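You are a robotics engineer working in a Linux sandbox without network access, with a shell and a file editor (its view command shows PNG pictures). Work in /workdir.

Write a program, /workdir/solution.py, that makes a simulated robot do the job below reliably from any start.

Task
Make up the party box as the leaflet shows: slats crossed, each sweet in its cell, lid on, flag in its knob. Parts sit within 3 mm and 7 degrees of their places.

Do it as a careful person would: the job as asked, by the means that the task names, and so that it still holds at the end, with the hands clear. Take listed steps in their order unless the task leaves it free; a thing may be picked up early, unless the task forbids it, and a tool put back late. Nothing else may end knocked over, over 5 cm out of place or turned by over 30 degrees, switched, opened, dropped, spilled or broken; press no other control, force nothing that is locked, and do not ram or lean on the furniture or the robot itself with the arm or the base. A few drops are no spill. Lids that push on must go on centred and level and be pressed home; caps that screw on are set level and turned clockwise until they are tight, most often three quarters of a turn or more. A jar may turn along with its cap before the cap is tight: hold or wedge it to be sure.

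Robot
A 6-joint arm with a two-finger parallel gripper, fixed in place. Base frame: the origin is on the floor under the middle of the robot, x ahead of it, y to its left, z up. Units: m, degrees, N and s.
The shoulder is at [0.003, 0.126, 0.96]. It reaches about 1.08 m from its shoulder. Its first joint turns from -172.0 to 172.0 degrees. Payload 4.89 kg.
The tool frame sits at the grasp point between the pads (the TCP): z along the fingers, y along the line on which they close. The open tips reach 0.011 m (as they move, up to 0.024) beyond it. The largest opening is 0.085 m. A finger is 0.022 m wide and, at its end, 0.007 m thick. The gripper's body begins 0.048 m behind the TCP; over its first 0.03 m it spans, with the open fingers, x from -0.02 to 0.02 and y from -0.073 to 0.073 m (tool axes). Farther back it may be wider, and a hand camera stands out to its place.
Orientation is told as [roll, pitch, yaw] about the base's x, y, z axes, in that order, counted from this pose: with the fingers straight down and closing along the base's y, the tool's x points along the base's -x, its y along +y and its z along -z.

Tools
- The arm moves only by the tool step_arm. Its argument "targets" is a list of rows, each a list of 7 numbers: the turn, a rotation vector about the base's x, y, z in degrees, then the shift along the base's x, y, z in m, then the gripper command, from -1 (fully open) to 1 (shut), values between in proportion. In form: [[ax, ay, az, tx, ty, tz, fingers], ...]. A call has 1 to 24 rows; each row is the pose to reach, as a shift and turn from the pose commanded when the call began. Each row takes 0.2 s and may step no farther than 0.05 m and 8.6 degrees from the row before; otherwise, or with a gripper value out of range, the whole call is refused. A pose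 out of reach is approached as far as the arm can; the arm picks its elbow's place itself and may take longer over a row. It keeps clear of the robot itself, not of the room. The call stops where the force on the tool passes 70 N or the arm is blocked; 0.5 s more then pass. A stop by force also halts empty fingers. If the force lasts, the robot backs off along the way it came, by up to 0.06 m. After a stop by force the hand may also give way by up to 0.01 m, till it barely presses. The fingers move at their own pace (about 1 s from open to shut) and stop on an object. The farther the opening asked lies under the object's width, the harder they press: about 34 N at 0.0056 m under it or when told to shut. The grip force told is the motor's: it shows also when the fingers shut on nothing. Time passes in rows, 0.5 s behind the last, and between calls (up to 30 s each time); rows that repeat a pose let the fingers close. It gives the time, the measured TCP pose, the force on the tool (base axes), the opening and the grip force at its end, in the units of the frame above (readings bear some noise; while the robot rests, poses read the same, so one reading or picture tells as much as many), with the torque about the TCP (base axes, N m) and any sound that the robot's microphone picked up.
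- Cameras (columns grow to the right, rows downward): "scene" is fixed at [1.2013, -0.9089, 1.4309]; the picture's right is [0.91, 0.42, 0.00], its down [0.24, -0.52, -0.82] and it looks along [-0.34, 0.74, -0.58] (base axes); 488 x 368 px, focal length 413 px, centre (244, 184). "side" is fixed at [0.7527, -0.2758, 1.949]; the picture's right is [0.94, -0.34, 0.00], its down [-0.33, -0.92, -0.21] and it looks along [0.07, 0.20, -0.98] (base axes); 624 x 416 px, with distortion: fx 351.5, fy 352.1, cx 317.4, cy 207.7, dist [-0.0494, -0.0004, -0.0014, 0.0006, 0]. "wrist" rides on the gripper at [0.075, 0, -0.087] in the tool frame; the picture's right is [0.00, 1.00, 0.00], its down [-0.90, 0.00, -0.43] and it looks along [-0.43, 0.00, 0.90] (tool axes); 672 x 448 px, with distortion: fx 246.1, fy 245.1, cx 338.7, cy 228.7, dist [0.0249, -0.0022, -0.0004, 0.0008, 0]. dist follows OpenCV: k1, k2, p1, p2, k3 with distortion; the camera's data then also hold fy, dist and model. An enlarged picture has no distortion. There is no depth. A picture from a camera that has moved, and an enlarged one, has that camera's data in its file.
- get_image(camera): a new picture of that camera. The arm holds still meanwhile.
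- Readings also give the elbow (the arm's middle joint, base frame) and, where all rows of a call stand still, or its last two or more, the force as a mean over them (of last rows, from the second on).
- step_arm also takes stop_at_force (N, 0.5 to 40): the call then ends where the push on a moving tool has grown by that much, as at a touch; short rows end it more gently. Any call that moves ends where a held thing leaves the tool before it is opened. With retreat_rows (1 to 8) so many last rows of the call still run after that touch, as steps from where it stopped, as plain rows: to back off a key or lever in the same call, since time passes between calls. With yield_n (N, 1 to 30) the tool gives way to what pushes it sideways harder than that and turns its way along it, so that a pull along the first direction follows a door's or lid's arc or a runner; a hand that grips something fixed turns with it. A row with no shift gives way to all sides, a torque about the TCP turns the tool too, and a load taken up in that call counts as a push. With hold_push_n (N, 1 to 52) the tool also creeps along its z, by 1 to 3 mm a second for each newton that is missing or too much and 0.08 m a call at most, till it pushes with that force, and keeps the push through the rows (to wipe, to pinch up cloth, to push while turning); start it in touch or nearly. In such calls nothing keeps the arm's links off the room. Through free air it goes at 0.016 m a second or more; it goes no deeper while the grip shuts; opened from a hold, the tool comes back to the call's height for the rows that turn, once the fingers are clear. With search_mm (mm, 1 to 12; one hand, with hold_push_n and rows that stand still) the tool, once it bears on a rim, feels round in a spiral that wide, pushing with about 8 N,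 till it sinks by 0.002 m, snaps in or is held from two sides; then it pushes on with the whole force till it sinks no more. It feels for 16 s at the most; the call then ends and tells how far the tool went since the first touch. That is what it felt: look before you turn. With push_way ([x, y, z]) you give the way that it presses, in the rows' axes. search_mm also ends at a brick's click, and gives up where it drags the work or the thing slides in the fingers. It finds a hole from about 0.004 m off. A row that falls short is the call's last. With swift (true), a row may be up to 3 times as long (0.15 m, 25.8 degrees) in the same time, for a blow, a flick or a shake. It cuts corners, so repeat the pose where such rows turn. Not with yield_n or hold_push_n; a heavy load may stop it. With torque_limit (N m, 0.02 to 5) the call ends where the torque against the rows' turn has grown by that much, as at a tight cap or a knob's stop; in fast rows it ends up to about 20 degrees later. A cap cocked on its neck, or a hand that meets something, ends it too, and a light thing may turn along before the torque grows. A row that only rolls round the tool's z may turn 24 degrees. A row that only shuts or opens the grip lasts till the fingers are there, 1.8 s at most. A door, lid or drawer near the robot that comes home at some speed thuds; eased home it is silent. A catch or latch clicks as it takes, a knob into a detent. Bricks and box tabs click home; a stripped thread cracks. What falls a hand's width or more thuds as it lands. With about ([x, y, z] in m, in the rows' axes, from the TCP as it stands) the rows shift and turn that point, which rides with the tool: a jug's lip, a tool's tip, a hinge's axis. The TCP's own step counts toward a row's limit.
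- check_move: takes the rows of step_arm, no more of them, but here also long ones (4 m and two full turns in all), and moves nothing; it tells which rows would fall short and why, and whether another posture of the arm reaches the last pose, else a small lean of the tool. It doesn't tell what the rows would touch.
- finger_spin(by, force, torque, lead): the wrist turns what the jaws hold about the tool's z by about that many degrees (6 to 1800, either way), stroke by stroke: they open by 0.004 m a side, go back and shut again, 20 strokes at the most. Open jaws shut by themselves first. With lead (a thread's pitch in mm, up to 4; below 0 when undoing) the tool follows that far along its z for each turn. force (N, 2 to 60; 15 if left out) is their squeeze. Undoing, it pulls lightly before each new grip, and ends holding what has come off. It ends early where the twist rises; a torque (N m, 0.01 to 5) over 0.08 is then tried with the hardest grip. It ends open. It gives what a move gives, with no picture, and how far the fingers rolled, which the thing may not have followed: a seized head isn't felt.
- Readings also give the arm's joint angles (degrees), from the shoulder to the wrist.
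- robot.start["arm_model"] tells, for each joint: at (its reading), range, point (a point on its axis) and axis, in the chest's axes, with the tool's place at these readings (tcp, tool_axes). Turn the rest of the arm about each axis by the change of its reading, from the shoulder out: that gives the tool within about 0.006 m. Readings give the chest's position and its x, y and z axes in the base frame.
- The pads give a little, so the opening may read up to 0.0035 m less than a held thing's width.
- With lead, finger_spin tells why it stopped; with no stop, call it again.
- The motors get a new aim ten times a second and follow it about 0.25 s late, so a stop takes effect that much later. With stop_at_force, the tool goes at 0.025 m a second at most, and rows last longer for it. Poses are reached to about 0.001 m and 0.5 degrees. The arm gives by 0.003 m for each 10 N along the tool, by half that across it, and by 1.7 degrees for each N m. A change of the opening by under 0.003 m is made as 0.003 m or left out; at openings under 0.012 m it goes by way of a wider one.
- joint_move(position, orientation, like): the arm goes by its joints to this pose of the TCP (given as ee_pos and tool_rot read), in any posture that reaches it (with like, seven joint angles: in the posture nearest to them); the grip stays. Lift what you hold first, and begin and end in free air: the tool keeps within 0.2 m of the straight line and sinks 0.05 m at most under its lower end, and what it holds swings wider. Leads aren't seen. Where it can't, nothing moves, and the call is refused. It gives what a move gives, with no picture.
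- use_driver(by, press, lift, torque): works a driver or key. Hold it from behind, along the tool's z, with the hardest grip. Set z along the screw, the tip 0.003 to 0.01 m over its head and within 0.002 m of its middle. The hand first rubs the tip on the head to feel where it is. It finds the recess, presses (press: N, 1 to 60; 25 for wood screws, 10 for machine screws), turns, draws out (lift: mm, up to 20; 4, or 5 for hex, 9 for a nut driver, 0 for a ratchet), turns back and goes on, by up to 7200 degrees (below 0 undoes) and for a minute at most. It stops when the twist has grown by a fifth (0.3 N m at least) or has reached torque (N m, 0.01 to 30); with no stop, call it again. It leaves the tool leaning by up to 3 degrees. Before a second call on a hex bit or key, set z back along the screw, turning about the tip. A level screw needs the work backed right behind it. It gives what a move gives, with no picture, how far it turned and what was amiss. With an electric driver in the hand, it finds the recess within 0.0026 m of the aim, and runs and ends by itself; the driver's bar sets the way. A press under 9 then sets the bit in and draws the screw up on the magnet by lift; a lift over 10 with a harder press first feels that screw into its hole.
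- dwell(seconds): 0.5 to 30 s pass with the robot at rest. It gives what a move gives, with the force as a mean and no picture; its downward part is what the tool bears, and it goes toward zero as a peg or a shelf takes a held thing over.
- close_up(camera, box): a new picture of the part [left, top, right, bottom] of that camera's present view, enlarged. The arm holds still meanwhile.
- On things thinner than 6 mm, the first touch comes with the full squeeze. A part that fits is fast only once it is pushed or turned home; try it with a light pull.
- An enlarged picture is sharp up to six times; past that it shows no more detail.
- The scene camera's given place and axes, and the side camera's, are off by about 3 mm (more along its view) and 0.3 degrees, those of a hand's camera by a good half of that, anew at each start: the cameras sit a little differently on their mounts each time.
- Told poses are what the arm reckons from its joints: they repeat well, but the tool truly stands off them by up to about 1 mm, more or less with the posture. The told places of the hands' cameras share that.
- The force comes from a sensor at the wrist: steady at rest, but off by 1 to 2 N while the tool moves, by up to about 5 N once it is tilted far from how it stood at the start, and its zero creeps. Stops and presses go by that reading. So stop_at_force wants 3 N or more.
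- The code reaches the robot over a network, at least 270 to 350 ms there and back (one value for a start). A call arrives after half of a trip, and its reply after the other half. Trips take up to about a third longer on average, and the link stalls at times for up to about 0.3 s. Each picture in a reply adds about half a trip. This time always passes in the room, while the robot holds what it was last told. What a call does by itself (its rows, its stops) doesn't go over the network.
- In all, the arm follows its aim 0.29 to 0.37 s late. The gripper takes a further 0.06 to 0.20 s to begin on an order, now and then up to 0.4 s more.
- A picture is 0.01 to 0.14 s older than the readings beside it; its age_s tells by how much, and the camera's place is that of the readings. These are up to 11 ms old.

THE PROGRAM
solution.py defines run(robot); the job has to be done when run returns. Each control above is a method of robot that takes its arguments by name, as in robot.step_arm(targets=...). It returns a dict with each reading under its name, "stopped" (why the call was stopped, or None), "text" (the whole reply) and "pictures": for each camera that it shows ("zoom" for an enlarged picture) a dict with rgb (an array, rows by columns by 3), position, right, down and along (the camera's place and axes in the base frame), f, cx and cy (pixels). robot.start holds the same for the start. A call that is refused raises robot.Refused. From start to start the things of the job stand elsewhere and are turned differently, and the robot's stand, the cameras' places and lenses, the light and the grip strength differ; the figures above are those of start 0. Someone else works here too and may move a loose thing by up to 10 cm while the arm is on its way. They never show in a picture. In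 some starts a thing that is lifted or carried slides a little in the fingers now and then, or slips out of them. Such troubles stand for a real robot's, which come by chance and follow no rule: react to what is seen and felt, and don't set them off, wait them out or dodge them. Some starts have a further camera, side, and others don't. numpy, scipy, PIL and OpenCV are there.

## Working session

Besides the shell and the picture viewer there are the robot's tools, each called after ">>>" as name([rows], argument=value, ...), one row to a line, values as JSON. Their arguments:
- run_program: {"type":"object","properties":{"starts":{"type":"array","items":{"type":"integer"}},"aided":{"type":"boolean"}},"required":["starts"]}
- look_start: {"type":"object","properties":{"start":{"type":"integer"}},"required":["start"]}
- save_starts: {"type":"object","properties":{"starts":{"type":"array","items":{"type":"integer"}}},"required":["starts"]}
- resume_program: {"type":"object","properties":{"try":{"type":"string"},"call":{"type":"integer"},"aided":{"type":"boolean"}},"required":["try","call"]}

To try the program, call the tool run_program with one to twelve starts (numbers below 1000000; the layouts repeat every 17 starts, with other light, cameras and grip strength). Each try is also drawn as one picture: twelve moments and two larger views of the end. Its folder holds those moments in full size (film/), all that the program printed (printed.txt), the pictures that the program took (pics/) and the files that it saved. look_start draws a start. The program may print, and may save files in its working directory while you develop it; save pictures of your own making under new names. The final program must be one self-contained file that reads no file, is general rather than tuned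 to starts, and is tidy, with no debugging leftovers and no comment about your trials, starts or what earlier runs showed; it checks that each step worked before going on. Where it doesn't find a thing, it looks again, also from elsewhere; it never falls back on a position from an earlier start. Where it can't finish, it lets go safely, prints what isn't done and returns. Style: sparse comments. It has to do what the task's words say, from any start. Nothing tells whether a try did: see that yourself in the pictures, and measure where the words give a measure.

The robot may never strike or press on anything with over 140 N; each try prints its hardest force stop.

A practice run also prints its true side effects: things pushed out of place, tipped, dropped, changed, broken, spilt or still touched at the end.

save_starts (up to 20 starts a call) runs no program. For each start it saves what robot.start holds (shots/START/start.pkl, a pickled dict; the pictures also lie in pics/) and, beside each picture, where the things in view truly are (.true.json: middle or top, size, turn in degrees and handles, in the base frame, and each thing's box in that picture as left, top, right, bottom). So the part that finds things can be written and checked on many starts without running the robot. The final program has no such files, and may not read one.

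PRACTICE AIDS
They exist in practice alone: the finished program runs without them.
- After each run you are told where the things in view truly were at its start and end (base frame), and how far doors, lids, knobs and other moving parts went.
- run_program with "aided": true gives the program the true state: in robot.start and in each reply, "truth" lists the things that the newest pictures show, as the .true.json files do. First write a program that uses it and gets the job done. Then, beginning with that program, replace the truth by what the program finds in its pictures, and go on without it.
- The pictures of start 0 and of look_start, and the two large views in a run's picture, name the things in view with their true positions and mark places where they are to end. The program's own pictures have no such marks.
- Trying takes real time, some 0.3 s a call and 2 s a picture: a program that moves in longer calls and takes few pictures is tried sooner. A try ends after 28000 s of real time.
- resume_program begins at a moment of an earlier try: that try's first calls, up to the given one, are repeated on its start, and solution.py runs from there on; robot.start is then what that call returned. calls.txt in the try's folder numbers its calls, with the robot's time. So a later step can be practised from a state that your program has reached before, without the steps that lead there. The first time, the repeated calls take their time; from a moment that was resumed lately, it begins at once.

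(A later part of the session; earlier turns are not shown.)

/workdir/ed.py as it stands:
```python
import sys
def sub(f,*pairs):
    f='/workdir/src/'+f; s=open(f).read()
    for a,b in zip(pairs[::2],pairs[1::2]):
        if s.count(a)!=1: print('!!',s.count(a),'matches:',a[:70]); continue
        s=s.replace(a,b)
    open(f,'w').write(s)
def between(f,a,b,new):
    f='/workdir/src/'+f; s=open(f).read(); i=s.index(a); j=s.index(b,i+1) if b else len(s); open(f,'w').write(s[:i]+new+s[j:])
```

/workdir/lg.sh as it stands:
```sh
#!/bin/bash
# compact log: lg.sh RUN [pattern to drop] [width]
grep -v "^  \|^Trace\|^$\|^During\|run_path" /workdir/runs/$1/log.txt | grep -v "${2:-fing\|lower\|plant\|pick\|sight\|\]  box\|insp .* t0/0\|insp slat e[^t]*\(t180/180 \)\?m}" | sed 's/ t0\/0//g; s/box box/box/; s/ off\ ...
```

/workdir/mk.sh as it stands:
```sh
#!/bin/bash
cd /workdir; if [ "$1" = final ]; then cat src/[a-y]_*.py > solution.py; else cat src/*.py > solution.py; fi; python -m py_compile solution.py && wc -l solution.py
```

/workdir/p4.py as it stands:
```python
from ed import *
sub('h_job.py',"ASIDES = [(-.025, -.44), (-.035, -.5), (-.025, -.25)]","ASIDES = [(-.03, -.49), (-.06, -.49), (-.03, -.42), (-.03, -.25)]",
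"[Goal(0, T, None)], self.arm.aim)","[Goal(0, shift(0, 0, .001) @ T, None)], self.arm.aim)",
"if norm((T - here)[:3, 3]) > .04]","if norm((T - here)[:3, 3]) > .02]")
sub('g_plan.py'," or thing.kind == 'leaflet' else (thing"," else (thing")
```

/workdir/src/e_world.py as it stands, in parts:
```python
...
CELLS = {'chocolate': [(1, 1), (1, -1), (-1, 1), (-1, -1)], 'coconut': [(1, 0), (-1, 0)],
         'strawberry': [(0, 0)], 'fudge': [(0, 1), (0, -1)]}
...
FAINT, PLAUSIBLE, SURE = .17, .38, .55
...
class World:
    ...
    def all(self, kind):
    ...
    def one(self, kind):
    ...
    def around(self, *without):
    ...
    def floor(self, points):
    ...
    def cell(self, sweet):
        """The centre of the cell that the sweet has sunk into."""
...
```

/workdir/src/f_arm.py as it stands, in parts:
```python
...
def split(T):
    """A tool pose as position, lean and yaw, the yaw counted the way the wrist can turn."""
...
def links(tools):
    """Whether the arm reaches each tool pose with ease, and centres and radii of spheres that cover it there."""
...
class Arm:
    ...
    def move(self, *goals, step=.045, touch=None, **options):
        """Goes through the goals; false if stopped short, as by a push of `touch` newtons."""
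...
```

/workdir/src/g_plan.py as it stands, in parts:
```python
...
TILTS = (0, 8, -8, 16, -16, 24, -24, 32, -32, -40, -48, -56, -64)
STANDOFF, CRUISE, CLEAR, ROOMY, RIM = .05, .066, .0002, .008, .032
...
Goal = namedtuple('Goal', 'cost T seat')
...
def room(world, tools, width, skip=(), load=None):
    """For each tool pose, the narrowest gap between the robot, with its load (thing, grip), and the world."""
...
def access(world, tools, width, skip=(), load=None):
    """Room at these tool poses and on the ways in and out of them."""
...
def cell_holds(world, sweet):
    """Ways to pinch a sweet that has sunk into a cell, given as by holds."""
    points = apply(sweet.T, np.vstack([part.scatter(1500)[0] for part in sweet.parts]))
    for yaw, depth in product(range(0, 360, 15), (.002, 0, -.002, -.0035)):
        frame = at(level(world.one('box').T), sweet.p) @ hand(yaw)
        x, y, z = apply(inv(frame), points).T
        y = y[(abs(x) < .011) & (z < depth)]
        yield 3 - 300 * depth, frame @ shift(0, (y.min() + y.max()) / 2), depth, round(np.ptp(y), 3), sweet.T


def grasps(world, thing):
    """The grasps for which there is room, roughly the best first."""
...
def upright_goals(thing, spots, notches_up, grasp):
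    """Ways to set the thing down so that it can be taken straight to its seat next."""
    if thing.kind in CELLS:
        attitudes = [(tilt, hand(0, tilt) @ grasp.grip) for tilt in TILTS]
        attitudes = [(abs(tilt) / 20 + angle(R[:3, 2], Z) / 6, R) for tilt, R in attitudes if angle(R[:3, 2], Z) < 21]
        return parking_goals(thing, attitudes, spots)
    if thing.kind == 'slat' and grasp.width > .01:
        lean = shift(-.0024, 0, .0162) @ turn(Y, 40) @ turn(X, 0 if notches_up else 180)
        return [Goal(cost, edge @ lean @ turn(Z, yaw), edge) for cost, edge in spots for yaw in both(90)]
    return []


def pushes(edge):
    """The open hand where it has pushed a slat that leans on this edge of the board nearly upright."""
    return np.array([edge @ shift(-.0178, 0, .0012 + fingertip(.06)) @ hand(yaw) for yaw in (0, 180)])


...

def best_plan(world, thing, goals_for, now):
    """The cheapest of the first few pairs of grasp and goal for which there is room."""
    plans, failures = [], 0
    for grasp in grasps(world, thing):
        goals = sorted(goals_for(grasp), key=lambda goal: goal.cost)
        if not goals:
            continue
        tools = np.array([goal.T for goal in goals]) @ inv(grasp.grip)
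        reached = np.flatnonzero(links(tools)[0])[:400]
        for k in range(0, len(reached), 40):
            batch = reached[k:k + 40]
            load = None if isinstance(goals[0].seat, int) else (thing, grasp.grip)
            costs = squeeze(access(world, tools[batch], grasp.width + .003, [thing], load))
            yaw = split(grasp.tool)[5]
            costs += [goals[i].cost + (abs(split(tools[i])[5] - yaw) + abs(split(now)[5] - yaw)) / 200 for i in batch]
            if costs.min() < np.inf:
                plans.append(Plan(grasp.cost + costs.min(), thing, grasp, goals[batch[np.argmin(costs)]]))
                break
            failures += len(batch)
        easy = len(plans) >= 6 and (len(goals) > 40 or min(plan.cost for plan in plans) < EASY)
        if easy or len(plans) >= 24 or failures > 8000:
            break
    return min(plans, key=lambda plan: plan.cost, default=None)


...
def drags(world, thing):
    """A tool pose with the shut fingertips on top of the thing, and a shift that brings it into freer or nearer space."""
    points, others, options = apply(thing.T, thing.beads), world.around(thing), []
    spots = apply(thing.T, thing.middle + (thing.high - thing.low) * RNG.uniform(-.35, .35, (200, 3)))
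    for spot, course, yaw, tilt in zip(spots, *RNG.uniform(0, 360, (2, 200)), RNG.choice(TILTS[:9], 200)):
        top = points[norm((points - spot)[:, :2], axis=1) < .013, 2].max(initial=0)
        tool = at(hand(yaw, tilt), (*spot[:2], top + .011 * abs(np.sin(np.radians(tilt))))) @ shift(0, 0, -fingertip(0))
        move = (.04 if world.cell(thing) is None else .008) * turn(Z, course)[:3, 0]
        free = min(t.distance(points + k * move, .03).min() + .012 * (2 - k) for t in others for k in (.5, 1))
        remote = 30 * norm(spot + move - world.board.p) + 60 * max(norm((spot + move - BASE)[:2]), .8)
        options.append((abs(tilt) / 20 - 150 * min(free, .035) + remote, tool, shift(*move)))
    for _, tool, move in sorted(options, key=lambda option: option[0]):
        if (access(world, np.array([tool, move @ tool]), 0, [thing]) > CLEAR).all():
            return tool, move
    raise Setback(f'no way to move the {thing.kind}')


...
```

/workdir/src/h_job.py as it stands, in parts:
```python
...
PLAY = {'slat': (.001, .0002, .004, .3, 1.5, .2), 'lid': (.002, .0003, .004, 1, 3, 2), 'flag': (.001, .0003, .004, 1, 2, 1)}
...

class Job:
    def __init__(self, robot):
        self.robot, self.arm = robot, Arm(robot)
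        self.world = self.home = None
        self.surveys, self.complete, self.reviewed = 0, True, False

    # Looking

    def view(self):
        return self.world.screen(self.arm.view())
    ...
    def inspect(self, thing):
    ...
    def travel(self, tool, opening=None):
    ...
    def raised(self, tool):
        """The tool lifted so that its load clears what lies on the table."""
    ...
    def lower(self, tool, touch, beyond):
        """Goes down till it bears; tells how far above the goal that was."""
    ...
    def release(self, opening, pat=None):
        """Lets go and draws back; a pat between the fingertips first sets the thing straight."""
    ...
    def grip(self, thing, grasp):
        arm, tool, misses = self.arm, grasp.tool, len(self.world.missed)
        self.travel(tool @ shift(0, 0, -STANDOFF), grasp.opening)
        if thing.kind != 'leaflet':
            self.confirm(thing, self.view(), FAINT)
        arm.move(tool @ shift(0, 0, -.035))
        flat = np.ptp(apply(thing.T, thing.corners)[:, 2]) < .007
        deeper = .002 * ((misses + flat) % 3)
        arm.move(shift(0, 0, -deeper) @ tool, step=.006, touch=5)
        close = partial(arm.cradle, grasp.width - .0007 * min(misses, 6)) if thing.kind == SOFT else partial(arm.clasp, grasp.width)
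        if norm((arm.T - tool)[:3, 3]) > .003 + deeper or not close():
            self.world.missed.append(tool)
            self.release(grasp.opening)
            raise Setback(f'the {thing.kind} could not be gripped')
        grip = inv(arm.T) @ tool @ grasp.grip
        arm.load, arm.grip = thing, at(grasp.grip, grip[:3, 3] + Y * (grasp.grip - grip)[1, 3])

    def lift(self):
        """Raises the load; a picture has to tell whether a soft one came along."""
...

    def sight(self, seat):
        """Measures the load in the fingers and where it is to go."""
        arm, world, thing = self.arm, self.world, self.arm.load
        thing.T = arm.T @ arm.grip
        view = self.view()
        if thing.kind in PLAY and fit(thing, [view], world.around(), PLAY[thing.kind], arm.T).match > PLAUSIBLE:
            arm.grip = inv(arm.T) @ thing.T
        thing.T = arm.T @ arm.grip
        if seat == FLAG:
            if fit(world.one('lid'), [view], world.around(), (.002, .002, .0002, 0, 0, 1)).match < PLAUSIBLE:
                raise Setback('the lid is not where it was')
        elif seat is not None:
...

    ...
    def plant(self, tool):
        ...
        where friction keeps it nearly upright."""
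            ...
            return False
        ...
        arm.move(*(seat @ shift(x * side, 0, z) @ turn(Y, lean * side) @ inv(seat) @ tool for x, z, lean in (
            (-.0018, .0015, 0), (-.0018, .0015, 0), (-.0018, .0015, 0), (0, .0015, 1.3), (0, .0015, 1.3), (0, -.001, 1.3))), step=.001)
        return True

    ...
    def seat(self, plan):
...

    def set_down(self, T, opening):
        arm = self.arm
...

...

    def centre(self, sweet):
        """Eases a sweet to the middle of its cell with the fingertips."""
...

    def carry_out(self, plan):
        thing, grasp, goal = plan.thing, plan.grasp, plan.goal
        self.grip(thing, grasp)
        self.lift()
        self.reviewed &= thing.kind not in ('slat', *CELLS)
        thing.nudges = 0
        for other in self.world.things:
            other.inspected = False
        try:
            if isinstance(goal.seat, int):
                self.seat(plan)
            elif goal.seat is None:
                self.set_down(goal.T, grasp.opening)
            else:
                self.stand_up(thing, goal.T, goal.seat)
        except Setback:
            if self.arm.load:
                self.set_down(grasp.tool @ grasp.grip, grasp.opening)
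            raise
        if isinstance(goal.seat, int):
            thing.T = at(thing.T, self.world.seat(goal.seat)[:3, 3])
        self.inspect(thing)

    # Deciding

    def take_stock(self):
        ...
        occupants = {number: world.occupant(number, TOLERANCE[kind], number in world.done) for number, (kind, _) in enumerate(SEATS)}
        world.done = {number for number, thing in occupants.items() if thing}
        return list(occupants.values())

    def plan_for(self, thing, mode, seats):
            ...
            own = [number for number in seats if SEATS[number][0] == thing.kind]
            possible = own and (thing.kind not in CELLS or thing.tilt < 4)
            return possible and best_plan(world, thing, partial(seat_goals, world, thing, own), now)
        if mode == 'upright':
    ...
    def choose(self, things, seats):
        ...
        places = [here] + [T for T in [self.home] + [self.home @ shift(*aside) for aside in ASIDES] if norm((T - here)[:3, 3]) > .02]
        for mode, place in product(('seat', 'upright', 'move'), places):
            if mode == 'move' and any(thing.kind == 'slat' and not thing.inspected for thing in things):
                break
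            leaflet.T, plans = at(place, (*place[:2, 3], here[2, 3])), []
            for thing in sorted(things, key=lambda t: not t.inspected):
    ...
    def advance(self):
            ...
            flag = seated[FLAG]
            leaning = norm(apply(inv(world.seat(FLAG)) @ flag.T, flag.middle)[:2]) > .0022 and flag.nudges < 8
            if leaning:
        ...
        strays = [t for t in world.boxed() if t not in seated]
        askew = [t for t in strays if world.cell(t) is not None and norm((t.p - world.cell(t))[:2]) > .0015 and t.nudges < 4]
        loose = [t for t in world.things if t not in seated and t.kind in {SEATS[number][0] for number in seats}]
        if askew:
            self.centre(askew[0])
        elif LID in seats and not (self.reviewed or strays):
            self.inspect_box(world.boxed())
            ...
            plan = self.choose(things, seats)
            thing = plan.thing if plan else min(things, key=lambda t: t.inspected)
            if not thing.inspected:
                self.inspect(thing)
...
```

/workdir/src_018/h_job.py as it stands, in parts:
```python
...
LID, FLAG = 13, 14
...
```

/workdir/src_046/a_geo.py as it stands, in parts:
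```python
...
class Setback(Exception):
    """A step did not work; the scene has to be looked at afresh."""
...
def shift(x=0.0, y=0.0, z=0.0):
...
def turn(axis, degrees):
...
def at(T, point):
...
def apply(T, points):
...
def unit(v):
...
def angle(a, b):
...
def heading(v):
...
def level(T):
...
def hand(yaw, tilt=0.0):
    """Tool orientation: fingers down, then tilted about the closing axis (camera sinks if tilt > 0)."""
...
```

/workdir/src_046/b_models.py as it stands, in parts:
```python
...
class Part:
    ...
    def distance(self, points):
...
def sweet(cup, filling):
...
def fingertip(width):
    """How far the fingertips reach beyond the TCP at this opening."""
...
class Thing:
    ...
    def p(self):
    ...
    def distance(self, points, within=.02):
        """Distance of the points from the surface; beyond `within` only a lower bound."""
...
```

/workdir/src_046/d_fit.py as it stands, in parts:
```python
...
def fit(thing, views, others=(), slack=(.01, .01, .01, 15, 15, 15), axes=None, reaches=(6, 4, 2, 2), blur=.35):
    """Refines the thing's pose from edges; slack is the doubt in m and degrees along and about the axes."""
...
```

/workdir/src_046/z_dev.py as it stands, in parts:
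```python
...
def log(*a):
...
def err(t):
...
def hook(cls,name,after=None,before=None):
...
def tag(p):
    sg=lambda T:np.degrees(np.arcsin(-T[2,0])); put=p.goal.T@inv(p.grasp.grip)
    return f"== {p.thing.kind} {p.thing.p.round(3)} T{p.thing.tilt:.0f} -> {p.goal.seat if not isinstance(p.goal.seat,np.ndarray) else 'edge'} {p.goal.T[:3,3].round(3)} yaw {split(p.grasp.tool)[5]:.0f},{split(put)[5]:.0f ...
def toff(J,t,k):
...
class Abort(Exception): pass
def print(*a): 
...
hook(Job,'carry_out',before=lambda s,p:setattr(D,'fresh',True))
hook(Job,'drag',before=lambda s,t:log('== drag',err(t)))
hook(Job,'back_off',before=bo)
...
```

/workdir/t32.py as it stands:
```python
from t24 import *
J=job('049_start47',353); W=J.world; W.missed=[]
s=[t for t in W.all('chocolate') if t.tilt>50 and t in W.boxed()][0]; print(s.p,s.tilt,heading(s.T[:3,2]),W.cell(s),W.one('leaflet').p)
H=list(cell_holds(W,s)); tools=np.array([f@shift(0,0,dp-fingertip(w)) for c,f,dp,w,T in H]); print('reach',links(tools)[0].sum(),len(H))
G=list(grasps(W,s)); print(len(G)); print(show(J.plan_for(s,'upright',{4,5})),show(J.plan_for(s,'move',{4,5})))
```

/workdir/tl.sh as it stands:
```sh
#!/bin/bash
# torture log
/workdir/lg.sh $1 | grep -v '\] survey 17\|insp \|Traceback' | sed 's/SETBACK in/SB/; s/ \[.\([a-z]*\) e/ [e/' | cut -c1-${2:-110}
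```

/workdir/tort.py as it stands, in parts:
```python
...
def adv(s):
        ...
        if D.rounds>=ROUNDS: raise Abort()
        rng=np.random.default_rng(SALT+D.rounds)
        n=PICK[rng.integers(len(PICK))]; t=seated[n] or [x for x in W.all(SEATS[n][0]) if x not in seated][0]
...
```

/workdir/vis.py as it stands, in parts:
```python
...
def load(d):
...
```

View /workdir/start0/pics/000_side.png

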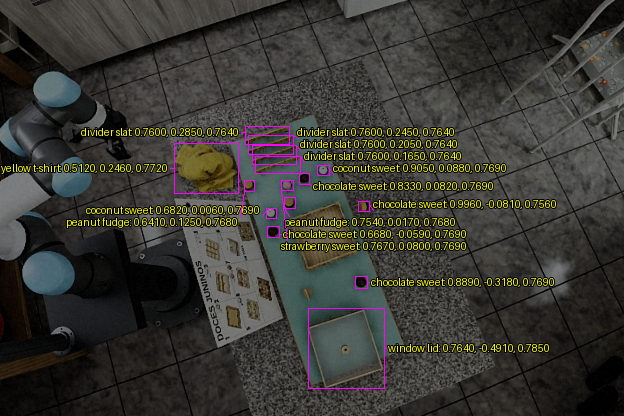

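```bash
cd /workdir; python - <<'E'
from ed import *
sub('g_plan.py',
"""    for yaw, depth in product(range(0, 360, 15), (.002, 0, -.002, -.0035)):
        frame = at(level(world.one('box').T), sweet.p) @ hand(yaw)
""","""    for yaw, tilt, depth in product(range(0, 360, 15), TILTS[:9], (.002, 0, -.002, -.0035)):
        frame = at(level(world.one('box').T), sweet.p) @ hand(yaw, tilt)
""",
"yield 3 - 300 * depth, frame @","yield 3 + abs(tilt) / 10 - 300 * depth, frame @",
"Goal(cost, edge @ lean @ turn(Z, yaw), edge)","Goal(cost, edge @ lean @ turn(Z, yaw), None)",
"shift(-.0178, 0, .0012 + fingertip(.06))","shift(-.0172, 0, .0007 + fingertip(.06))",
"load = None if isinstance(goals[0].seat, int) else (thing, grasp.grip)","load = (thing, grasp.grip) if goals[0].seat is None else None",
"""    points, others, options = apply(thing.T, thing.beads), world.around(thing), []
""","""    points, options = apply(thing.T, thing.beads), []
    others = world.around(thing) + [world.board] * int(world.floor(thing.p) < world.board.p[2])
""",
"""def best_plan(""",'''def leaning_edge(world, slat):
    """The frame, as by leaning_sites, of the edge against which the slat leans too far to be gripped by its faces."""
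    up = slat.T[:3, 2] * np.sign(slat.T[2, 2])
    if 24 < angle(up, Z) < 62 and abs(slat.T[2, 0]) < .06 and slat.p[2] < world.board.p[2] + .002:
        inward = unit(up * (1, 1, 0))
        corner = slat.p + (up * (world.board.p[2] - slat.p[2]) + .0015 * inward) / up[2]
        if world.board.distance(corner[None] + .006 * (inward - Z))[0] < 0:
            return at(turn(Z, heading(inward)), corner - .012 * Z)


def best_plan(''')
between('h_job.py',"    def set_down(self, T, opening):","    def centre(self, sweet):",'''    def set_down(self, T, grasp):
        arm, slat = self.arm, self.arm.load.kind == 'slat'
        self.travel(self.raised(T @ inv(arm.grip)))
        if arm.load.kind in PLAY:
            self.sight(None)
        if slat and grasp.width > .01:
            self.lower(T @ inv(arm.grip), 4, 0)
            self.release(.028)
        else:
            self.lower(T @ inv(arm.grip), 10 if slat else 4, .002)
            self.release(grasp.opening)

    def prop_up(self, slat):
        """Pushes the foot of a slat that leans on the board's edge till it is nearly upright."""
        arm, edge = self.arm, leaning_edge(self.world, slat)
        tools = pushes(edge)
        behind = shift(*-.02 * edge[:3, 0]) @ tools
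        gaps = np.minimum(access(self.world, tools, .06, [slat]), access(self.world, behind, .06, [slat]))
        slat.nudges += 1
        if gaps.max() > CLEAR:
            tool, behind = tools[np.argmax(gaps)], behind[np.argmax(gaps)]
            self.travel(shift(0, 0, STANDOFF) @ behind, .06)
            arm.move(behind, step=.008, touch=5)
            rise = shift(0, 0, np.clip(arm.T[2, 3] - behind[2, 3], 0, .01))
            arm.move(rise @ behind, rise @ tool, step=.002, touch=15)
            arm.move(rise @ behind, shift(0, 0, STANDOFF) @ behind, step=.008)
            slat.T = edge @ shift(-.002, 0, .012) @ turn(Y, 18 - angle(slat.T[:3, 2] * np.sign(slat.T[2, 2]), Z)) @ at(inv(edge) @ slat.T, (0, 0, 0))
            self.inspect(slat)

''')
between('h_job.py',"    def sight(self, seat):","        if seat == FLAG:",'''    def find_load(self, view):
        """Measures how the load sits in the fingers; it may have swung between the pads, and a lid may have spun."""
        arm, kind = self.arm, self.arm.load.kind
        swings = [turn(Y, degrees) @ arm.grip for degrees in (-12, 12, -24, 24)]
        spins = [arm.grip @ turn(Z, degrees) for degrees in range(9, 90, 9) if kind == 'lid']
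        best = None
        for grip in [arm.grip] + spins + swings:
            seen = fit(Thing(kind, arm.T @ grip), [view], self.world.around(arm.load), PLAY[kind], arm.T)
            best = seen if best is None or seen.match > 1.1 * best.match else best
            if best.match > SURE:
                break
        if best.match < PLAUSIBLE - .08:
            raise Setback(f'the {kind} has slid in the fingers')
        arm.grip = inv(arm.T) @ best.T

    def sight(self, seat):
        """Measures the load in the fingers and where it is to go."""
        arm, world, thing = self.arm, self.world, self.arm.load
        view = self.view()
        if thing.kind in PLAY:
            self.find_load(view)
        thing.T = arm.T @ arm.grip
''')
between('h_job.py',"    def carry_out(self, plan):","    # Deciding",'''    def carry_out(self, plan):
        thing, grasp, goal = plan.thing, plan.grasp, plan.goal
        self.reviewed &= thing.kind in ('flag', 'leaflet')
        self.grip(thing, grasp)
        self.lift()
        thing.nudges = 0
        for other in self.world.things:
            other.inspected = False
        try:
            if goal.seat is None:
                self.set_down(goal.T, grasp)
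            else:
                self.seat(plan)
                thing.T = at(thing.T, self.world.seat(goal.seat)[:3, 3])
        except Setback:
            if self.arm.load:
                self.set_down(grasp.tool @ grasp.grip, grasp)
            raise
        self.reviewed |= goal.seat == LID
        self.inspect(thing)

''')
sub('h_job.py',
"""        flat = np.ptp(apply(thing.T, thing.corners)[:, 2]) < .007
        deeper = .002 * ((misses + flat) % 3)
""","""        by_edges = thing.kind in ('slat', 'flag') and grasp.width > .01
        deeper = .002 * (misses % 3) + .0035 * by_edges
""",
"""(-.0018, .0015, 0), (-.0018, .0015, 0), (-.0018, .0015, 0), (0, .0015, 1.3), (0, .0015, 1.3), (0, -.001, 1.3))), step=.001)""",
"""*[(-.0025, .0015, 0)] * 3, *[(-.0007, .0015, 1.3)] * 2, (-.0007, -.001, 1.3))), step=.001)""",
"""        world.done = {number for number, thing in occupants.items() if thing}
""","""        if not self.reviewed:
            occupants[LID] = None
        world.done = {number for number, thing in occupants.items() if thing}
""",
"""        \"\"\"Notes which seats are filled; returns the things in them.\"\"\"""",
"""        \"\"\"Notes which seats are filled, the lid's only over contents seen to be right; returns the things in them.\"\"\"""",
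"""            possible = own and (thing.kind not in CELLS or thing.tilt < 4)
""","""            possible = own and (thing.kind not in CELLS or thing.tilt < 4) and (thing.kind != 'lid' or self.reviewed)
""",
"""        for mode, place in product(('seat', 'upright', 'move'), places):
""","""        for mode, place in product(('seat', 'upright', 'move'), places):
            if mode != 'seat':
                things = fallen_first(things)
""",
"""[:2]) > .0022 and flag.nudges < 8""","""[:2]) > .002 + .00005 * flag.nudges and flag.nudges < 12""",
"""        if askew:
            self.centre(askew[0])
""","""        aslant = [t for t in loose if t.kind == 'slat' and t.inspected and t.nudges < 3 and leaning_edge(world, t) is not None]
        if askew:
            self.centre(askew[0])
        elif aslant:
            self.prop_up(aslant[0])
""",
"""            thing = plan.thing if plan else min(things, key=lambda t: t.inspected)
""","""            things = fallen_first(things) if all(t.inspected for t in things) else things
            thing = plan.thing if plan else min(things, key=lambda t: t.inspected)
""",
"""class Job:
""",'''def fallen_first(things):
    """Slats that stand are left alone while another has fallen over."""
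    return [t for t in things if t.kind == 'slat' and abs(t.tilt - 90) < 80] or things


class Job:
''')
sub('z_dev.py',"p.goal.seat if not isinstance(p.goal.seat,np.ndarray) else 'edge'","p.goal.seat",
"hook(Job,'drag',","hook(Job,'prop_up',before=lambda s,t:log('== prop',err(t)))\nhook(Job,'drag',")
E
./mk.sh; python t32.py; grep -n "def choose" -A24 src/h_job.py
```

```text
1860 solution.py
[ 0.9847 -0.0804  0.7758] 106.3887981543283 79.08296819055735 [ 0.9834 -0.0833  0.775 ] [ 0.5723 -0.5829  0.7407]
reach 304 864
0
None None
366:    def choose(self, things, seats):
367-        """The next move: straight to a seat if possible, else one that prepares for it; the leaflet makes way if it must."""
368-        leaflet = self.world.one('leaflet')
369-        here = leaflet.T
370-        places = [here] + [T for T in [self.home] + [self.home @ shift(*aside) for aside in ASIDES] if norm((T - here)[:3, 3]) > .02]
371-        for mode, place in product(('seat', 'upright', 'move'), places):
372-            if mode != 'seat':
373-                things = fallen_first(things)
374-            if mode == 'move' and any(thing.kind == 'slat' and not thing.inspected for thing in things):
375-                break
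376-            leaflet.T, plans = at(place, (*place[:2, 3], here[2, 3])), []
377-            for thing in sorted(things, key=lambda t: not t.inspected):
378-                plan = self.plan_for(thing, mode, seats)
379-                plans += [plan] if plan else []
380-                if plan and (plan.cost < EASY or thing.inspected or place is not here):
381-                    break
382-            leaflet.T = here
383-            plan = min(plans, key=lambda plan: plan.cost, default=None)
384-            plan = self.leaflet_plan(place) if plan and plan.thing.inspected and place is not here else plan
385-            if plan:
386-                return plan
387-
388-    def restore_leaflet(self):
389-        for _ in range(3):
390-            leaflet = self.world and self.world.one('leaflet')
```

```bash
cd /workdir; cat >> t32.py <<'E'
alone=copy(W); alone.things,alone.fixed=[s],[]
ok=links(tools)[0]; rows=[]
for (c,f,dp,w,T),tool,o in zip(H,tools,ok):
    if o: t=tool[None]; rows.append((access(W,t,w+.004,[s])[0],room(W,t,w,[s])[0],room(alone,t,w+.004)[0],w,dp,split(tool)[5],angle(tool[:3,2],-Z)))
rows=np.array(rows); print((rows[:,:3]>CLEAR).sum(0)); print(rows[np.argsort(-rows[:,:3].min(1))[:8]]); print(rows[np.argsort(-rows[:,0])[:5]])
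E
python t32.py
```

```text
[ 0.9847 -0.0804  0.7758] 106.3887981543283 79.08296819055735 [ 0.9834 -0.0833  0.775 ] [ 0.5723 -0.5829  0.7407]
reach 304 864
0
None None
[  0  23 304]
[[  -0.0002    0.        0.0009    0.034    -0.0035   59.1325    8.    ]
 [  -0.0002    0.        0.0009    0.034    -0.0035 -120.8675    8.    ]
 [  -0.0002   -0.0004    0.0018    0.035    -0.002  -120.8675   16.    ]
 [  -0.0002   -0.0004    0.0018    0.035    -0.002    59.1325   16.    ]
 [  -0.0004   -0.        0.0019    0.036    -0.0035 -135.8675   24.    ]
 [  -0.0004   -0.        0.0019    0.036    -0.0035   44.1325   24.    ]
 [  -0.0005    0.0008    0.0019    0.036    -0.0035 -135.8675   16.    ]
 [  -0.0005    0.0008    0.0019    0.036    -0.0035   44.1325   16.    ]]
[[  -0.0002    0.        0.0009    0.034    -0.0035   59.1325    8.    ]
 [  -0.0002    0.        0.0009    0.034    -0.0035 -120.8675    8.    ]
 [  -0.0002   -0.0004    0.0018    0.035    -0.002  -120.8675   16.    ]
 [  -0.0002   -0.0004    0.0018    0.035    -0.002    59.1325   16.    ]
 [  -0.0004   -0.        0.0019    0.036    -0.0035 -135.8675   24.    ]]
```

```bash
cd /workdir; python - <<'E'
from ed import *
sub('g_plan.py',"TILTS[:9], (.002, 0, -.002, -.0035)):","TILTS[:9], (0, -.002, -.004, -.006)):",
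"y = y[(abs(x) < .011) & (z < depth)]","y = y[(abs(x) < .011) & (z < depth + .002)]")
sub('h_job.py',"""        by_edges = thing.kind in ('slat', 'flag') and grasp.width > .01
        deeper = .002 * (misses % 3) + .0035 * by_edges
""","""        shallow = thing.kind in ('slat', 'flag') and grasp.width > .01 or self.world.cell(thing) is not None
        deeper = .002 * (misses % 3) + .0035 * shallow
""")
E
./mk.sh; head -5 t32.py > t.tmp; mv t.tmp t32.py; python t32.py
cat > tx.py <<'E'
MAXBACK=8
_w=Job.advance
def adv(s):
    if s.world.done>=set(range(7)): raise Abort()
    return _w(s)
Job.advance=adv
E
python res.py 049_start47 353 tx.py
```

```text
1860 solution.py
[ 0.9847 -0.0804  0.7758] 106.3887981543283 79.08296819055735 [ 0.9834 -0.0833  0.775 ] [ 0.5723 -0.5829  0.7407]
reach 304 864
2
None chocolate T106 -> None [ 0.756 -0.158  0.77 ] yaw 44,44 tilt 16,16 lean 16,16 w0.035 c14.6
state of call 353
```

```bash
cd /workdir; python - <<'E'
from ed import *
between('g_plan.py',"    for yaw, tilt, depth in product(range(0, 360, 15), TILTS[:9], (0, -.002","def grasps(",'''    middle = at(level(world.one('box').T), (*world.cell(sweet)[:2], sweet.p[2]))
    for yaw, tilt, depth in product(range(0, 360, 15), TILTS[:9], (0, -.002, -.004, -.006)):
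        frame = middle @ hand(yaw, tilt)
        x, y, z = apply(inv(frame), points).T
        y = y[(abs(x) < .011) & (z < depth + .002)]
        offset = (y.min() + y.max()) / 2
        for pushed in (0, offset):
            yield (3 + abs(tilt) / 10 - 300 * depth + 200 * abs(pushed), frame @ shift(0, offset - pushed), depth,
                   round(np.ptp(y), 3), shift(*-pushed * frame[:3, 1]) @ sweet.T)


''')
E
./mk.sh; time python t32.py; python res.py 049_start47 353 tx.py
```

```text
1864 solution.py
[ 0.9847 -0.0804  0.7758] 106.3887981543283 79.08296819055735 [ 0.9834 -0.0833  0.775 ] [ 0.5723 -0.5829  0.7407]
reach 614 1728
7
None chocolate T106 -> None [ 0.756 -0.018  0.77 ] yaw -1,-1 tilt 8,8 lean 8,8 w0.033 c11.3
state of call 353
real	0m4.796s
user	0m4.812s
sys	0m0.188s
```

>>> resume_program(try="049_start47", call=353, aided=true)

```text
start 47: the program ran to its end; ended at 1307 s after 130 calls; force stops 0; side effects: none; picture: runs/051_start47/film.png
truly, at the start (base frame, m): divider slat middle [0.86, 0.215, 0.764], turned -180.0 degrees; divider slat middle [0.86, 0.255, 0.764], turned -180.0 degrees; divider slat middle [0.86, 0.295, 0.764], turned -180.0 degrees; divider slat middle [0.86, 0.335, 0.764], turned -180.0 degrees; chocolate sweet middle [1.047, 0.089, 0.769], turned 86.0 degrees; chocolate sweet middle [0.92, 0.145, 0.769], turned 90.0 degrees; chocolate sweet middle [0.786, -0.001, 0.769], turned 46.0 degrees; chocolate sweet middle [1.094, -0.216, 0.756], turned -89.0 degrees; coconut sweet middle [0.981, 0.082, 0.769], turned -89.0 degrees; coconut sweet middle [0.784, 0.087, 0.769], turned -79.0 degrees; peanut fudge middle [0.899, 0.058, 0.768], turned 2.0 degrees; peanut fudge middle [0.749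, 0.171, 0.768], turned -94.0 degrees; strawberry sweet middle [0.788, 0.396, 0.757], turned -29.0 degrees; window lid middle [0.878, -0.418, 0.785], turned -78.0 degrees; little flag middle [0.81, -0.242, 0.794], turned 90.0 degrees; sweets leaflet middle [0.606, -0.092, 0.873], turned 90.0 degrees
truly, at the end (base frame, m): divider slat middle [0.955, -0.082, 0.77], turned -91.0 degrees; divider slat middle [0.898, -0.082, 0.77], turned -91.0 degrees; divider slat middle [0.927, -0.111, 0.77], turned 179.0 degrees; divider slat middle [0.927, -0.053, 0.77], turned 179.0 degrees; chocolate sweet middle [0.984, -0.026, 0.775], turned 1.0 degrees; chocolate sweet middle [0.871, -0.025, 0.775], turned 51.0 degrees; chocolate sweet middle [0.87, -0.137, 0.775], turned 33.0 degrees; chocolate sweet middle [0.984, -0.139, 0.775], turned -15.0 degrees; coconut sweet middle [0.981, 0.082, 0.769], turned -89.0 degrees; coconut sweet middle [0.784, 0.087, 0.769], turned -79.0 degrees; peanut fudge middle [0.899, 0.058, 0.768], turned 2.0 degrees; peanut fudge middle [0.749, 0.171, 0.768], turned -94.0 degrees; strawberry sweet middle [0.788, 0.396, 0.757], turned -29.0 degrees; window lid middle [0.878, -0.418, 0.785], turned -78.0 degrees; little flag middle [0.81, -0.244, 0.794], turned 90.0 degrees; sweets box middle [0.927, -0.082, 0.768], turned 89.0 degrees
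```

```bash
cd /workdir; ./lg.sh 051_start47 'lower\|sight\|\]  box\|insp .* t0/0' | cut -c1-130 | head -30
```

```text
[353] == centre chocolate
[357] STOP stopped in row 1: the held thing left the tool; the commande
[364] == centre chocolate
[375] == centre chocolate
[375] == centre chocolate
[375] == chocolate [ 0.992 -0.082  0.775] T113 -> None [ 0.756 -0.058  0.769] yaw -1,-1 tilt 8,8 c9.3
[380]  fing 0.0260 0.03 16.6
[380]  pick choco e0.1,-0.3,1.5 t113/108 m0.66 w 0.03 16.6
[389]  insp choco e0.2,-0.2,-0.0 t109/108 m0.68 
[389] == chocolate [ 0.755 -0.06   0.769] T109 -> None [ 0.756 -0.018  0.772] yaw -92,-120 tilt 36,-64 c9.8
[394]  fing 0.0320 0.036 22.5
[394]  pick choco e0.2,-0.2,-0.0 t109/108 m0.68 w 0.036 22.5
[404] == chocolate [ 0.753 -0.018  0.769] T0 -> 4 [ 0.984 -0.027  0.798] yaw 25,-1 tilt 4,4 c2.2
[409]  fing 0.0320 0.0368 22.3
[409]  pick choco e-0.3,-0.2,0.4 m0.79 w 0.0368 22.3
[416]  fing 0.0260 0.03 16.5
[428]  insp choco e-0.5,0.6,1.8 t107/108 m0.75 
[428] == chocolate [ 1.094 -0.215  0.758] T107 -> None [ 0.756 -0.058  0.77 ] yaw -172,-92 tilt -40,-40 c6.2
[433]  fing 0.0320 0.036 18.5
[433]  pick choco e-0.5,0.6,1.8 t107/108 m0.75 w 0.036 18.5
[443]  insp choco e-0.3,-0.2,1.2 t113/108 m0.71 
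[443] == chocolate [ 0.757 -0.058  0.769] T113 -> None [ 0.756 -0.018  0.774] yaw -95,-120 tilt 32,-64 c11.3
[449]  fing 0.0320 0.0364 21.0
[449]  pick choco e-0.3,-0.2,1.2 t113/108 m0.71 w 0.0364 21.0
[459] == chocolate [ 0.753 -0.021  0.77 ] T0 -> 5 [ 0.983 -0.139  0.798] yaw -5,-1 tilt 8,8 c2.6
[464]  fing 0.0320 0.0364 21.0
[464]  pick choco e-0.0,0.5,1.0 m0.79 w 0.0364 21.0
[471]  fing 0.0260 0.0295 16.6
[483] Traceback (most recent call last):
[483] END [0, 1, 2, 3, 4, 5, 6, 7] t 1306.1 cpu 25
```

```bash
cd /workdir; python - <<'E'
from ed import *
sub('h_job.py',"""        askew = [t for t in strays if world.cell(t) is not None and norm((t.p - world.cell(t))[:2]) > .0015 and t.nudges < 4]
""","""        askew = [t for t in strays if world.cell(t) is not None and t.tilt < 30 and t.nudges < 4
                 and norm((t.p - world.cell(t))[:2]) > .0015]
""")
E
cat > tt.sh <<'E'
#!/bin/bash
# tt.sh "UPTO=..; PICK=..": torture build for whole starts
cd /workdir; ./mk.sh; cat tort.py >> solution.py; echo "$1" >> solution.py; python -c "import runpy; runpy.run_path('solution.py')"; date
E
chmod +x tt.sh; sed -i 's/rng=np.random.default_rng(SALT+D.rounds)/rng=np.random.default_rng(SALT+D.rounds+int(s.robot.start["pictures"]["scene"]["rgb"].sum()))/' tort.py; ./tt.sh "UPTO=1; PICK=[0,1]; ROUNDS=5; SALT=0; FIRST=False; MAXBACK=22"
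```

```text
1865 solution.py
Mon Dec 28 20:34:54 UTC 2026
```

>>> run_program(starts=[36,47], aided=true)

```text
start 36: the program ran to its end; ended at 1664 s after 537 calls; force stops 0; side effects: none; picture: runs/052_start36/film.png
truly, at the start (base frame, m): divider slat middle [0.81, 0.065, 0.764], turned 180.0 degrees; divider slat middle [0.81, 0.105, 0.764], turned 180.0 degrees; divider slat middle [0.81, 0.145, 0.764], turned 180.0 degrees; divider slat middle [0.81, 0.185, 0.764], turned 180.0 degrees; chocolate sweet middle [0.917, -0.379, 0.769], turned -96.0 degrees; chocolate sweet middle [0.88, -0.088, 0.769], turned -117.0 degrees; chocolate sweet middle [0.693, -0.058, 0.769], turned 76.0 degrees; chocolate sweet middle [1.046, -0.149, 0.757], turned 69.0 degrees; coconut sweet middle [0.91, -0.015, 0.769], turned 142.0 degrees; coconut sweet middle [0.813, -0.077, 0.769], turned 8.0 degrees; peanut fudge middle [0.798, 0.0, 0.768], turned -163.0 degrees; peanut fudge middle [0.71, 0.006, 0.768], turned 166.0 degrees; strawberry sweet middle [0.719, -0.127, 0.769], turned -93.0 degrees; window lid middle [0.825, -0.584, 0.785], turned 162.0 degrees; little flag middle [0.76, -0.393, 0.794], turned 90.0 degrees; sweets leaflet middle [0.56, -0.23, 0.873], turned 90.0 degrees
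truly, at the end (base frame, m): divider slat middle [0.904, -0.232, 0.77], turned -90.0 degrees; divider slat middle [0.847, -0.233, 0.77], turned 90.0 degrees; divider slat middle [0.81, 0.145, 0.764], turned 180.0 degrees; divider slat middle [0.81, 0.185, 0.764], turned 180.0 degrees; chocolate sweet middle [0.917, -0.379, 0.769], turned -96.0 degrees; chocolate sweet middle [0.88, -0.088, 0.769], turned -117.0 degrees; chocolate sweet middle [0.693, -0.058, 0.769], turned 76.0 degrees; chocolate sweet middle [1.046, -0.149, 0.757], turned 69.0 degrees; coconut sweet middle [0.91, -0.015, 0.769], turned 142.0 degrees; coconut sweet middle [0.813, -0.077, 0.769], turned 8.0 degrees; peanut fudge middle [0.798, 0.0, 0.768], turned -163.0 degrees; peanut fudge middle [0.71, 0.006, 0.768], turned 166.0 degrees; strawberry sweet middle [0.719, -0.127, 0.769], turned -93.0 degrees; window lid middle [0.825, -0.584, 0.785], turned 162.0 degrees; little flag middle [0.76, -0.394, 0.794], turned 90.0 degrees; sweets box middle [0.875, -0.233, 0.768], turned 90.0 degrees

start 47: the program ran to its end; ended at 3011 s after 926 calls; force stops 0; side effects: none; picture: runs/052_start47/film.png
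truly, at the start (base frame, m): divider slat middle [0.86, 0.215, 0.764], turned -180.0 degrees; divider slat middle [0.86, 0.255, 0.764], turned -180.0 degrees; divider slat middle [0.86, 0.295, 0.764], turned -180.0 degrees; divider slat middle [0.86, 0.335, 0.764], turned -180.0 degrees; chocolate sweet middle [1.047, 0.089, 0.769], turned 86.0 degrees; chocolate sweet middle [0.92, 0.145, 0.769], turned 90.0 degrees; chocolate sweet middle [0.786, -0.001, 0.769], turned 46.0 degrees; chocolate sweet middle [1.094, -0.216, 0.756], turned -89.0 degrees; coconut sweet middle [0.981, 0.082, 0.769], turned -89.0 degrees; coconut sweet middle [0.784, 0.087, 0.769], turned -79.0 degrees; peanut fudge middle [0.899, 0.058, 0.768], turned 2.0 degrees; peanut fudge middle [0.749, 0.171, 0.768], turned -94.0 degrees; strawberry sweet middle [0.788, 0.396, 0.757], turned -29.0 degrees; window lid middle [0.878, -0.418, 0.785], turned -78.0 degrees; little flag middle [0.81, -0.242, 0.794], turned 90.0 degrees; sweets leaflet middle [0.606, -0.092, 0.873], turned 90.0 degrees
truly, at the end (base frame, m): divider slat middle [0.819, -0.048, 0.763], turned 82.0 degrees; divider slat middle [0.951, -0.085, 0.77], turned -90.0 degrees; divider slat middle [0.86, 0.295, 0.764], turned -180.0 degrees; divider slat middle [0.894, -0.084, 0.77], turned -90.0 degrees; chocolate sweet middle [1.047, 0.089, 0.769], turned 86.0 degrees; chocolate sweet middle [0.92, 0.145, 0.769], turned 90.0 degrees; chocolate sweet middle [0.792, -0.001, 0.769], turned 47.0 degrees; chocolate sweet middle [1.094, -0.216, 0.756], turned -89.0 degrees; coconut sweet middle [0.981, 0.082, 0.769], turned -89.0 degrees; coconut sweet middle [0.784, 0.087, 0.769], turned -79.0 degrees; peanut fudge middle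 [0.899, 0.058, 0.768], turned 2.0 degrees; peanut fudge middle [0.749, 0.171, 0.768], turned -94.0 degrees; strawberry sweet middle [0.788, 0.396, 0.757], turned -29.0 degrees; window lid middle [0.878, -0.418, 0.785], turned -78.0 degrees; little flag middle [0.81, -0.244, 0.794], turned 90.0 degrees; sweets box middle [0.922, -0.084, 0.768], turned 90.0 degrees
```

```bash
cd /workdir; for s in 36 47; do echo "--- $s"; ./tl.sh 052_start$s 105 | sed 's/\[ */[/g; s/  */ /g' | tail -n +4; done
```

```text
--- 36
[83] INJECT drop slat [0.723 0.117 0.833]
[109] == slat [0.724 0.118 0.77 ] T3 -> 1 [0.847 -0.231 0.77 ] yaw 103,90 tilt -3,0 c0.5
[127] ROUND 1 ok: backs 1 t 138
[133] STOP stopped in row 5: the held thing left the tool; the commande
[154] ROUND 1 ok: backs 2 t 232
[161] INJECT drop slat [0.911 -0.037 0.834]
[188] == slat [0.911 -0.041 0.793] T19 -> 1 [0.848 -0.23 0.77 ] yaw -91,-90 tilt -18,0 c0.2
[205] ROUND 2 ok: backs 1 t 139
[217] INJECT drop slat [0.838 -0.216 0.833]
[239] == slat [0.882 -0.215 0.775] T90 -> None [0.666 -0.551 0.756] yaw -68,-90 tilt -10,0 c11.1
[255] == prop slat e0.4,-0.4,-0.2 y-0.1 t45/40 m0.87
[264] == slat [0.666 -0.55 0.755] T7 -> 0 [0.903 -0.231 0.77 ] yaw -90,-90 c0.7
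[282] ROUND 3 ok: backs 1 t 197
[294] INJECT drop slat [0.933 -0.134 0.833]
[316] == slat [0.914 -0.114 0.777] T96 -> None [0.666 -0.551 0.756] yaw 65,-90 tilt -15,-0 c14.1
[333] == prop slat e-0.1,0.1,0.8 y-0.4 t59/57 m0.85
[333] == prop slat e-0.1,0.1,0.8 y-0.4 t59/57 m0.85
[333] == prop slat e-0.1,0.1,0.8 y-0.4 t59/57 m0.85
[343] == drag slat e-0.1,0.1,0.8 y-0.4 t59/57 m0.85
[348] SB drag the slat had to be drawn clear [e-0.1,0.1,0.8 y-0.4 t59/57 m0.85']
[373] == prop slat e-0.1,0.1,0.2 y0.5 t122/57 m0.87
[382] == slat [0.668 -0.547 0.752] T21 -> 1 [0.847 -0.232 0.77 ] yaw -90,-90 c2.7
[388] STOP stopped in row 5: the held thing left the tool; the commande
[413] == prop slat e-0.2,0.1,0.6 y-0.1 t31/30 m0.90
[422] == slat [0.668 -0.547 0.753] T19 -> 1 [0.847 -0.232 0.77 ] yaw -90,-90 c1.1
[440] ROUND 4 ok: backs 3 t 495
[446] STOP stopped in row 5: the held thing left the tool; the commande
[467] ROUND 4 ok: backs 4 t 587
[474] INJECT drop slat [0.89 -0.132 0.833]
[494] == slat [0.87 -0.138 0.784] T85 -> None [0.666 -0.551 0.756] yaw -68,90 tilt 11,0 c12.8
[511] == prop slat e0.0,-0.4,0.6 y-0.1 t45/47 m0.89
[520] == slat [0.665 -0.551 0.755] T6 -> 1 [0.847 -0.232 0.77 ] yaw -90,-90 c0.5
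[537] ROUND 5 ok: backs 1 t 203
[537] END [0, 1] t 1663.0 cpu 470
--- 47
[73] == slat [0.86 0.255 0.765] T0 -> 1 [0.898 -0.081 0.77 ] yaw 0,90 c1.1
[90] SB carry_out the slat does not go in []
[106] survey 15 leaf 0.50 | lid 0.54 | choc 0.62 T114 | choc 0.58
[131] == slat [0.859 0.256 0.769] T3 -> 1 [0.898 -0.077 0.77 ] yaw -0,89 tilt -3,0 c1.0
[137] STOP stopped in row 6: the held thing left the tool; the commande
[162] == slat [0.86 0.255 0.77 ] T5 -> 1 [0.897 -0.077 0.77 ] yaw -1,89 tilt -3,0 c1.0
[187] INJECT drop slat [0.819 0.01 0.834]
[224] == slat [0.86 0.335 0.765] T180 -> None [0.835 0.163 0.764] yaw 0,20 c7.1
[241] == slat [0.832 0.169 0.756] T95 -> None [0.718 -0.458 0.757] yaw -159,-90 tilt 1,-0 c10.4
[247] STOP stopped in row 6: the held thing left the tool; the commande
[274] == slat [0.836 0.172 0.754] T90 -> None [0.718 -0.428 0.757] yaw -159,-90 c10.4
[291] == prop slat e-0.4,-0.5,0.6 y0.0 t33/32 m0.89
[300] == slat [0.718 -0.428 0.753] T16 -> 1 [0.897 -0.076 0.77 ] yaw -90,-91 c0.9
[315] FORCE [-2.4, 2.9, 9.6] [0.7186, -0.4276, 0.7772]
[317] SB carry_out the slat does not go in []
[333] survey 16 leaf 0.53 | lid 0.52 | choc 0.63 T114 | fudg 0.49 | fudg 0.43
[358] == slat [0.718 -0.427 0.753] T0 -> 1 [0.896 -0.081 0.77 ] yaw -90,-90 c0.6
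[376] ROUND 1 ok: backs 4 t 673
[388] INJECT drop slat [0.789 -0.332 0.834]
[414] == slat [0.798 -0.317 0.79 ] T90 -> None [0.718 -0.428 0.757] yaw 101,94 tilt -16,5 c11.0
[430] == prop slat e0.3,0.2,0.1 y0.0 t45/42 m0.84
[439] == slat [0.718 -0.429 0.754] T14 -> 0 [0.952 -0.082 0.77 ] yaw -90,-90 c1.0
[456] ROUND 2 ok: backs 1 t 214
[463] INJECT drop slat [0.849 -0.06 0.834]
[484] == slat [0.849 -0.059 0.797] T0 -> 0 [0.951 -0.082 0.77 ] yaw -106,-90 c0.4
[501] SB carry_out the slat does not go in []
[540] == leaflet [0.6 -0.091 0.741] T0 -> None [0.572 -0.582 0.741] yaw 90,90 c0.4
[559] == slat [0.813 0.011 0.763] T27 -> 0 [0.951 -0.084 0.77 ] yaw 73,90 c6.5
[577] ROUND 3 ok: backs 2 t 378
[584] INJECT drop slat [0.889 -0.049 0.834]
[606] == slat [0.87 -0.059 0.776] T91 -> None [0.718 -0.008 0.757] yaw -103,-90 tilt -10,0 c14.4
[615] STOP stopped in row 15: the held thing left the tool; the command
[641] == slat [0.723 -0.008 0.754] T90 -> None [0.718 -0.068 0.757] yaw -96,-90 c9.1
[657] == prop slat e0.4,-0.1,0.1 y0.1 t45/41 m0.86
[665] == slat [0.717 -0.066 0.753] T0 -> 0 [0.95 -0.084 0.77 ] yaw 90,90 c2.1
[683] ROUND 4 ok: backs 2 t 316
[695] INJECT drop slat [0.906 -0.003 0.834]
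[717] == slat [0.921 -0.023 0.78 ] T91 -> None [0.718 -0.068 0.757] yaw -101,-90 tilt -14,0 c12.4
[733] SB inspect the slat is not where it was [e11.3,-2.0,13.3 y3.0 t20/90 m0.25']
[749] survey 16 leaf 0.60 | lid 0.57 | flag 0.65 T8 | slat 0.88 T148 | slat 0.85 T97 | slat 0.71 T32 | ch
[775] == slat [0.693 -0.069 0.743] T90 -> None [0.718 -0.068 0.757] yaw -98,90 c13.0
[781] STOP stopped in row 5: the held thing left the tool; the commande
[807] == slat [0.692 -0.071 0.743] T90 -> None [0.718 -0.038 0.757] yaw -98,90 c11.7
[819] SB grip the slat could not be gripped [e-0.6,0.2,1.7 y0.3 t90/90 m0.91']
[845] == slat [0.693 -0.07 0.743] T90 -> None [0.718 -0.038 0.757] yaw 82,-90 c13.8
[863] SB inspect the slat is not where it was [e-88.8,11.7,-19.8 y-84.9 t40/91 m0.00']
[883] == slat [0.807 -0.049 0.779] T91 -> None [0.718 -0.098 0.757] yaw -5,90 tilt 15,0 c9.9
[899] == prop slat e0.3,-0.0,0.6 y0.1 t36/34 m0.87
[908] == slat [0.718 -0.098 0.753] T17 -> 1 [0.894 -0.083 0.77 ] yaw -90,-90 c0.9
[926] ROUND 5 ok: backs 6 t 766
[926] END [0, 1] t 3010.7 cpu 942
```

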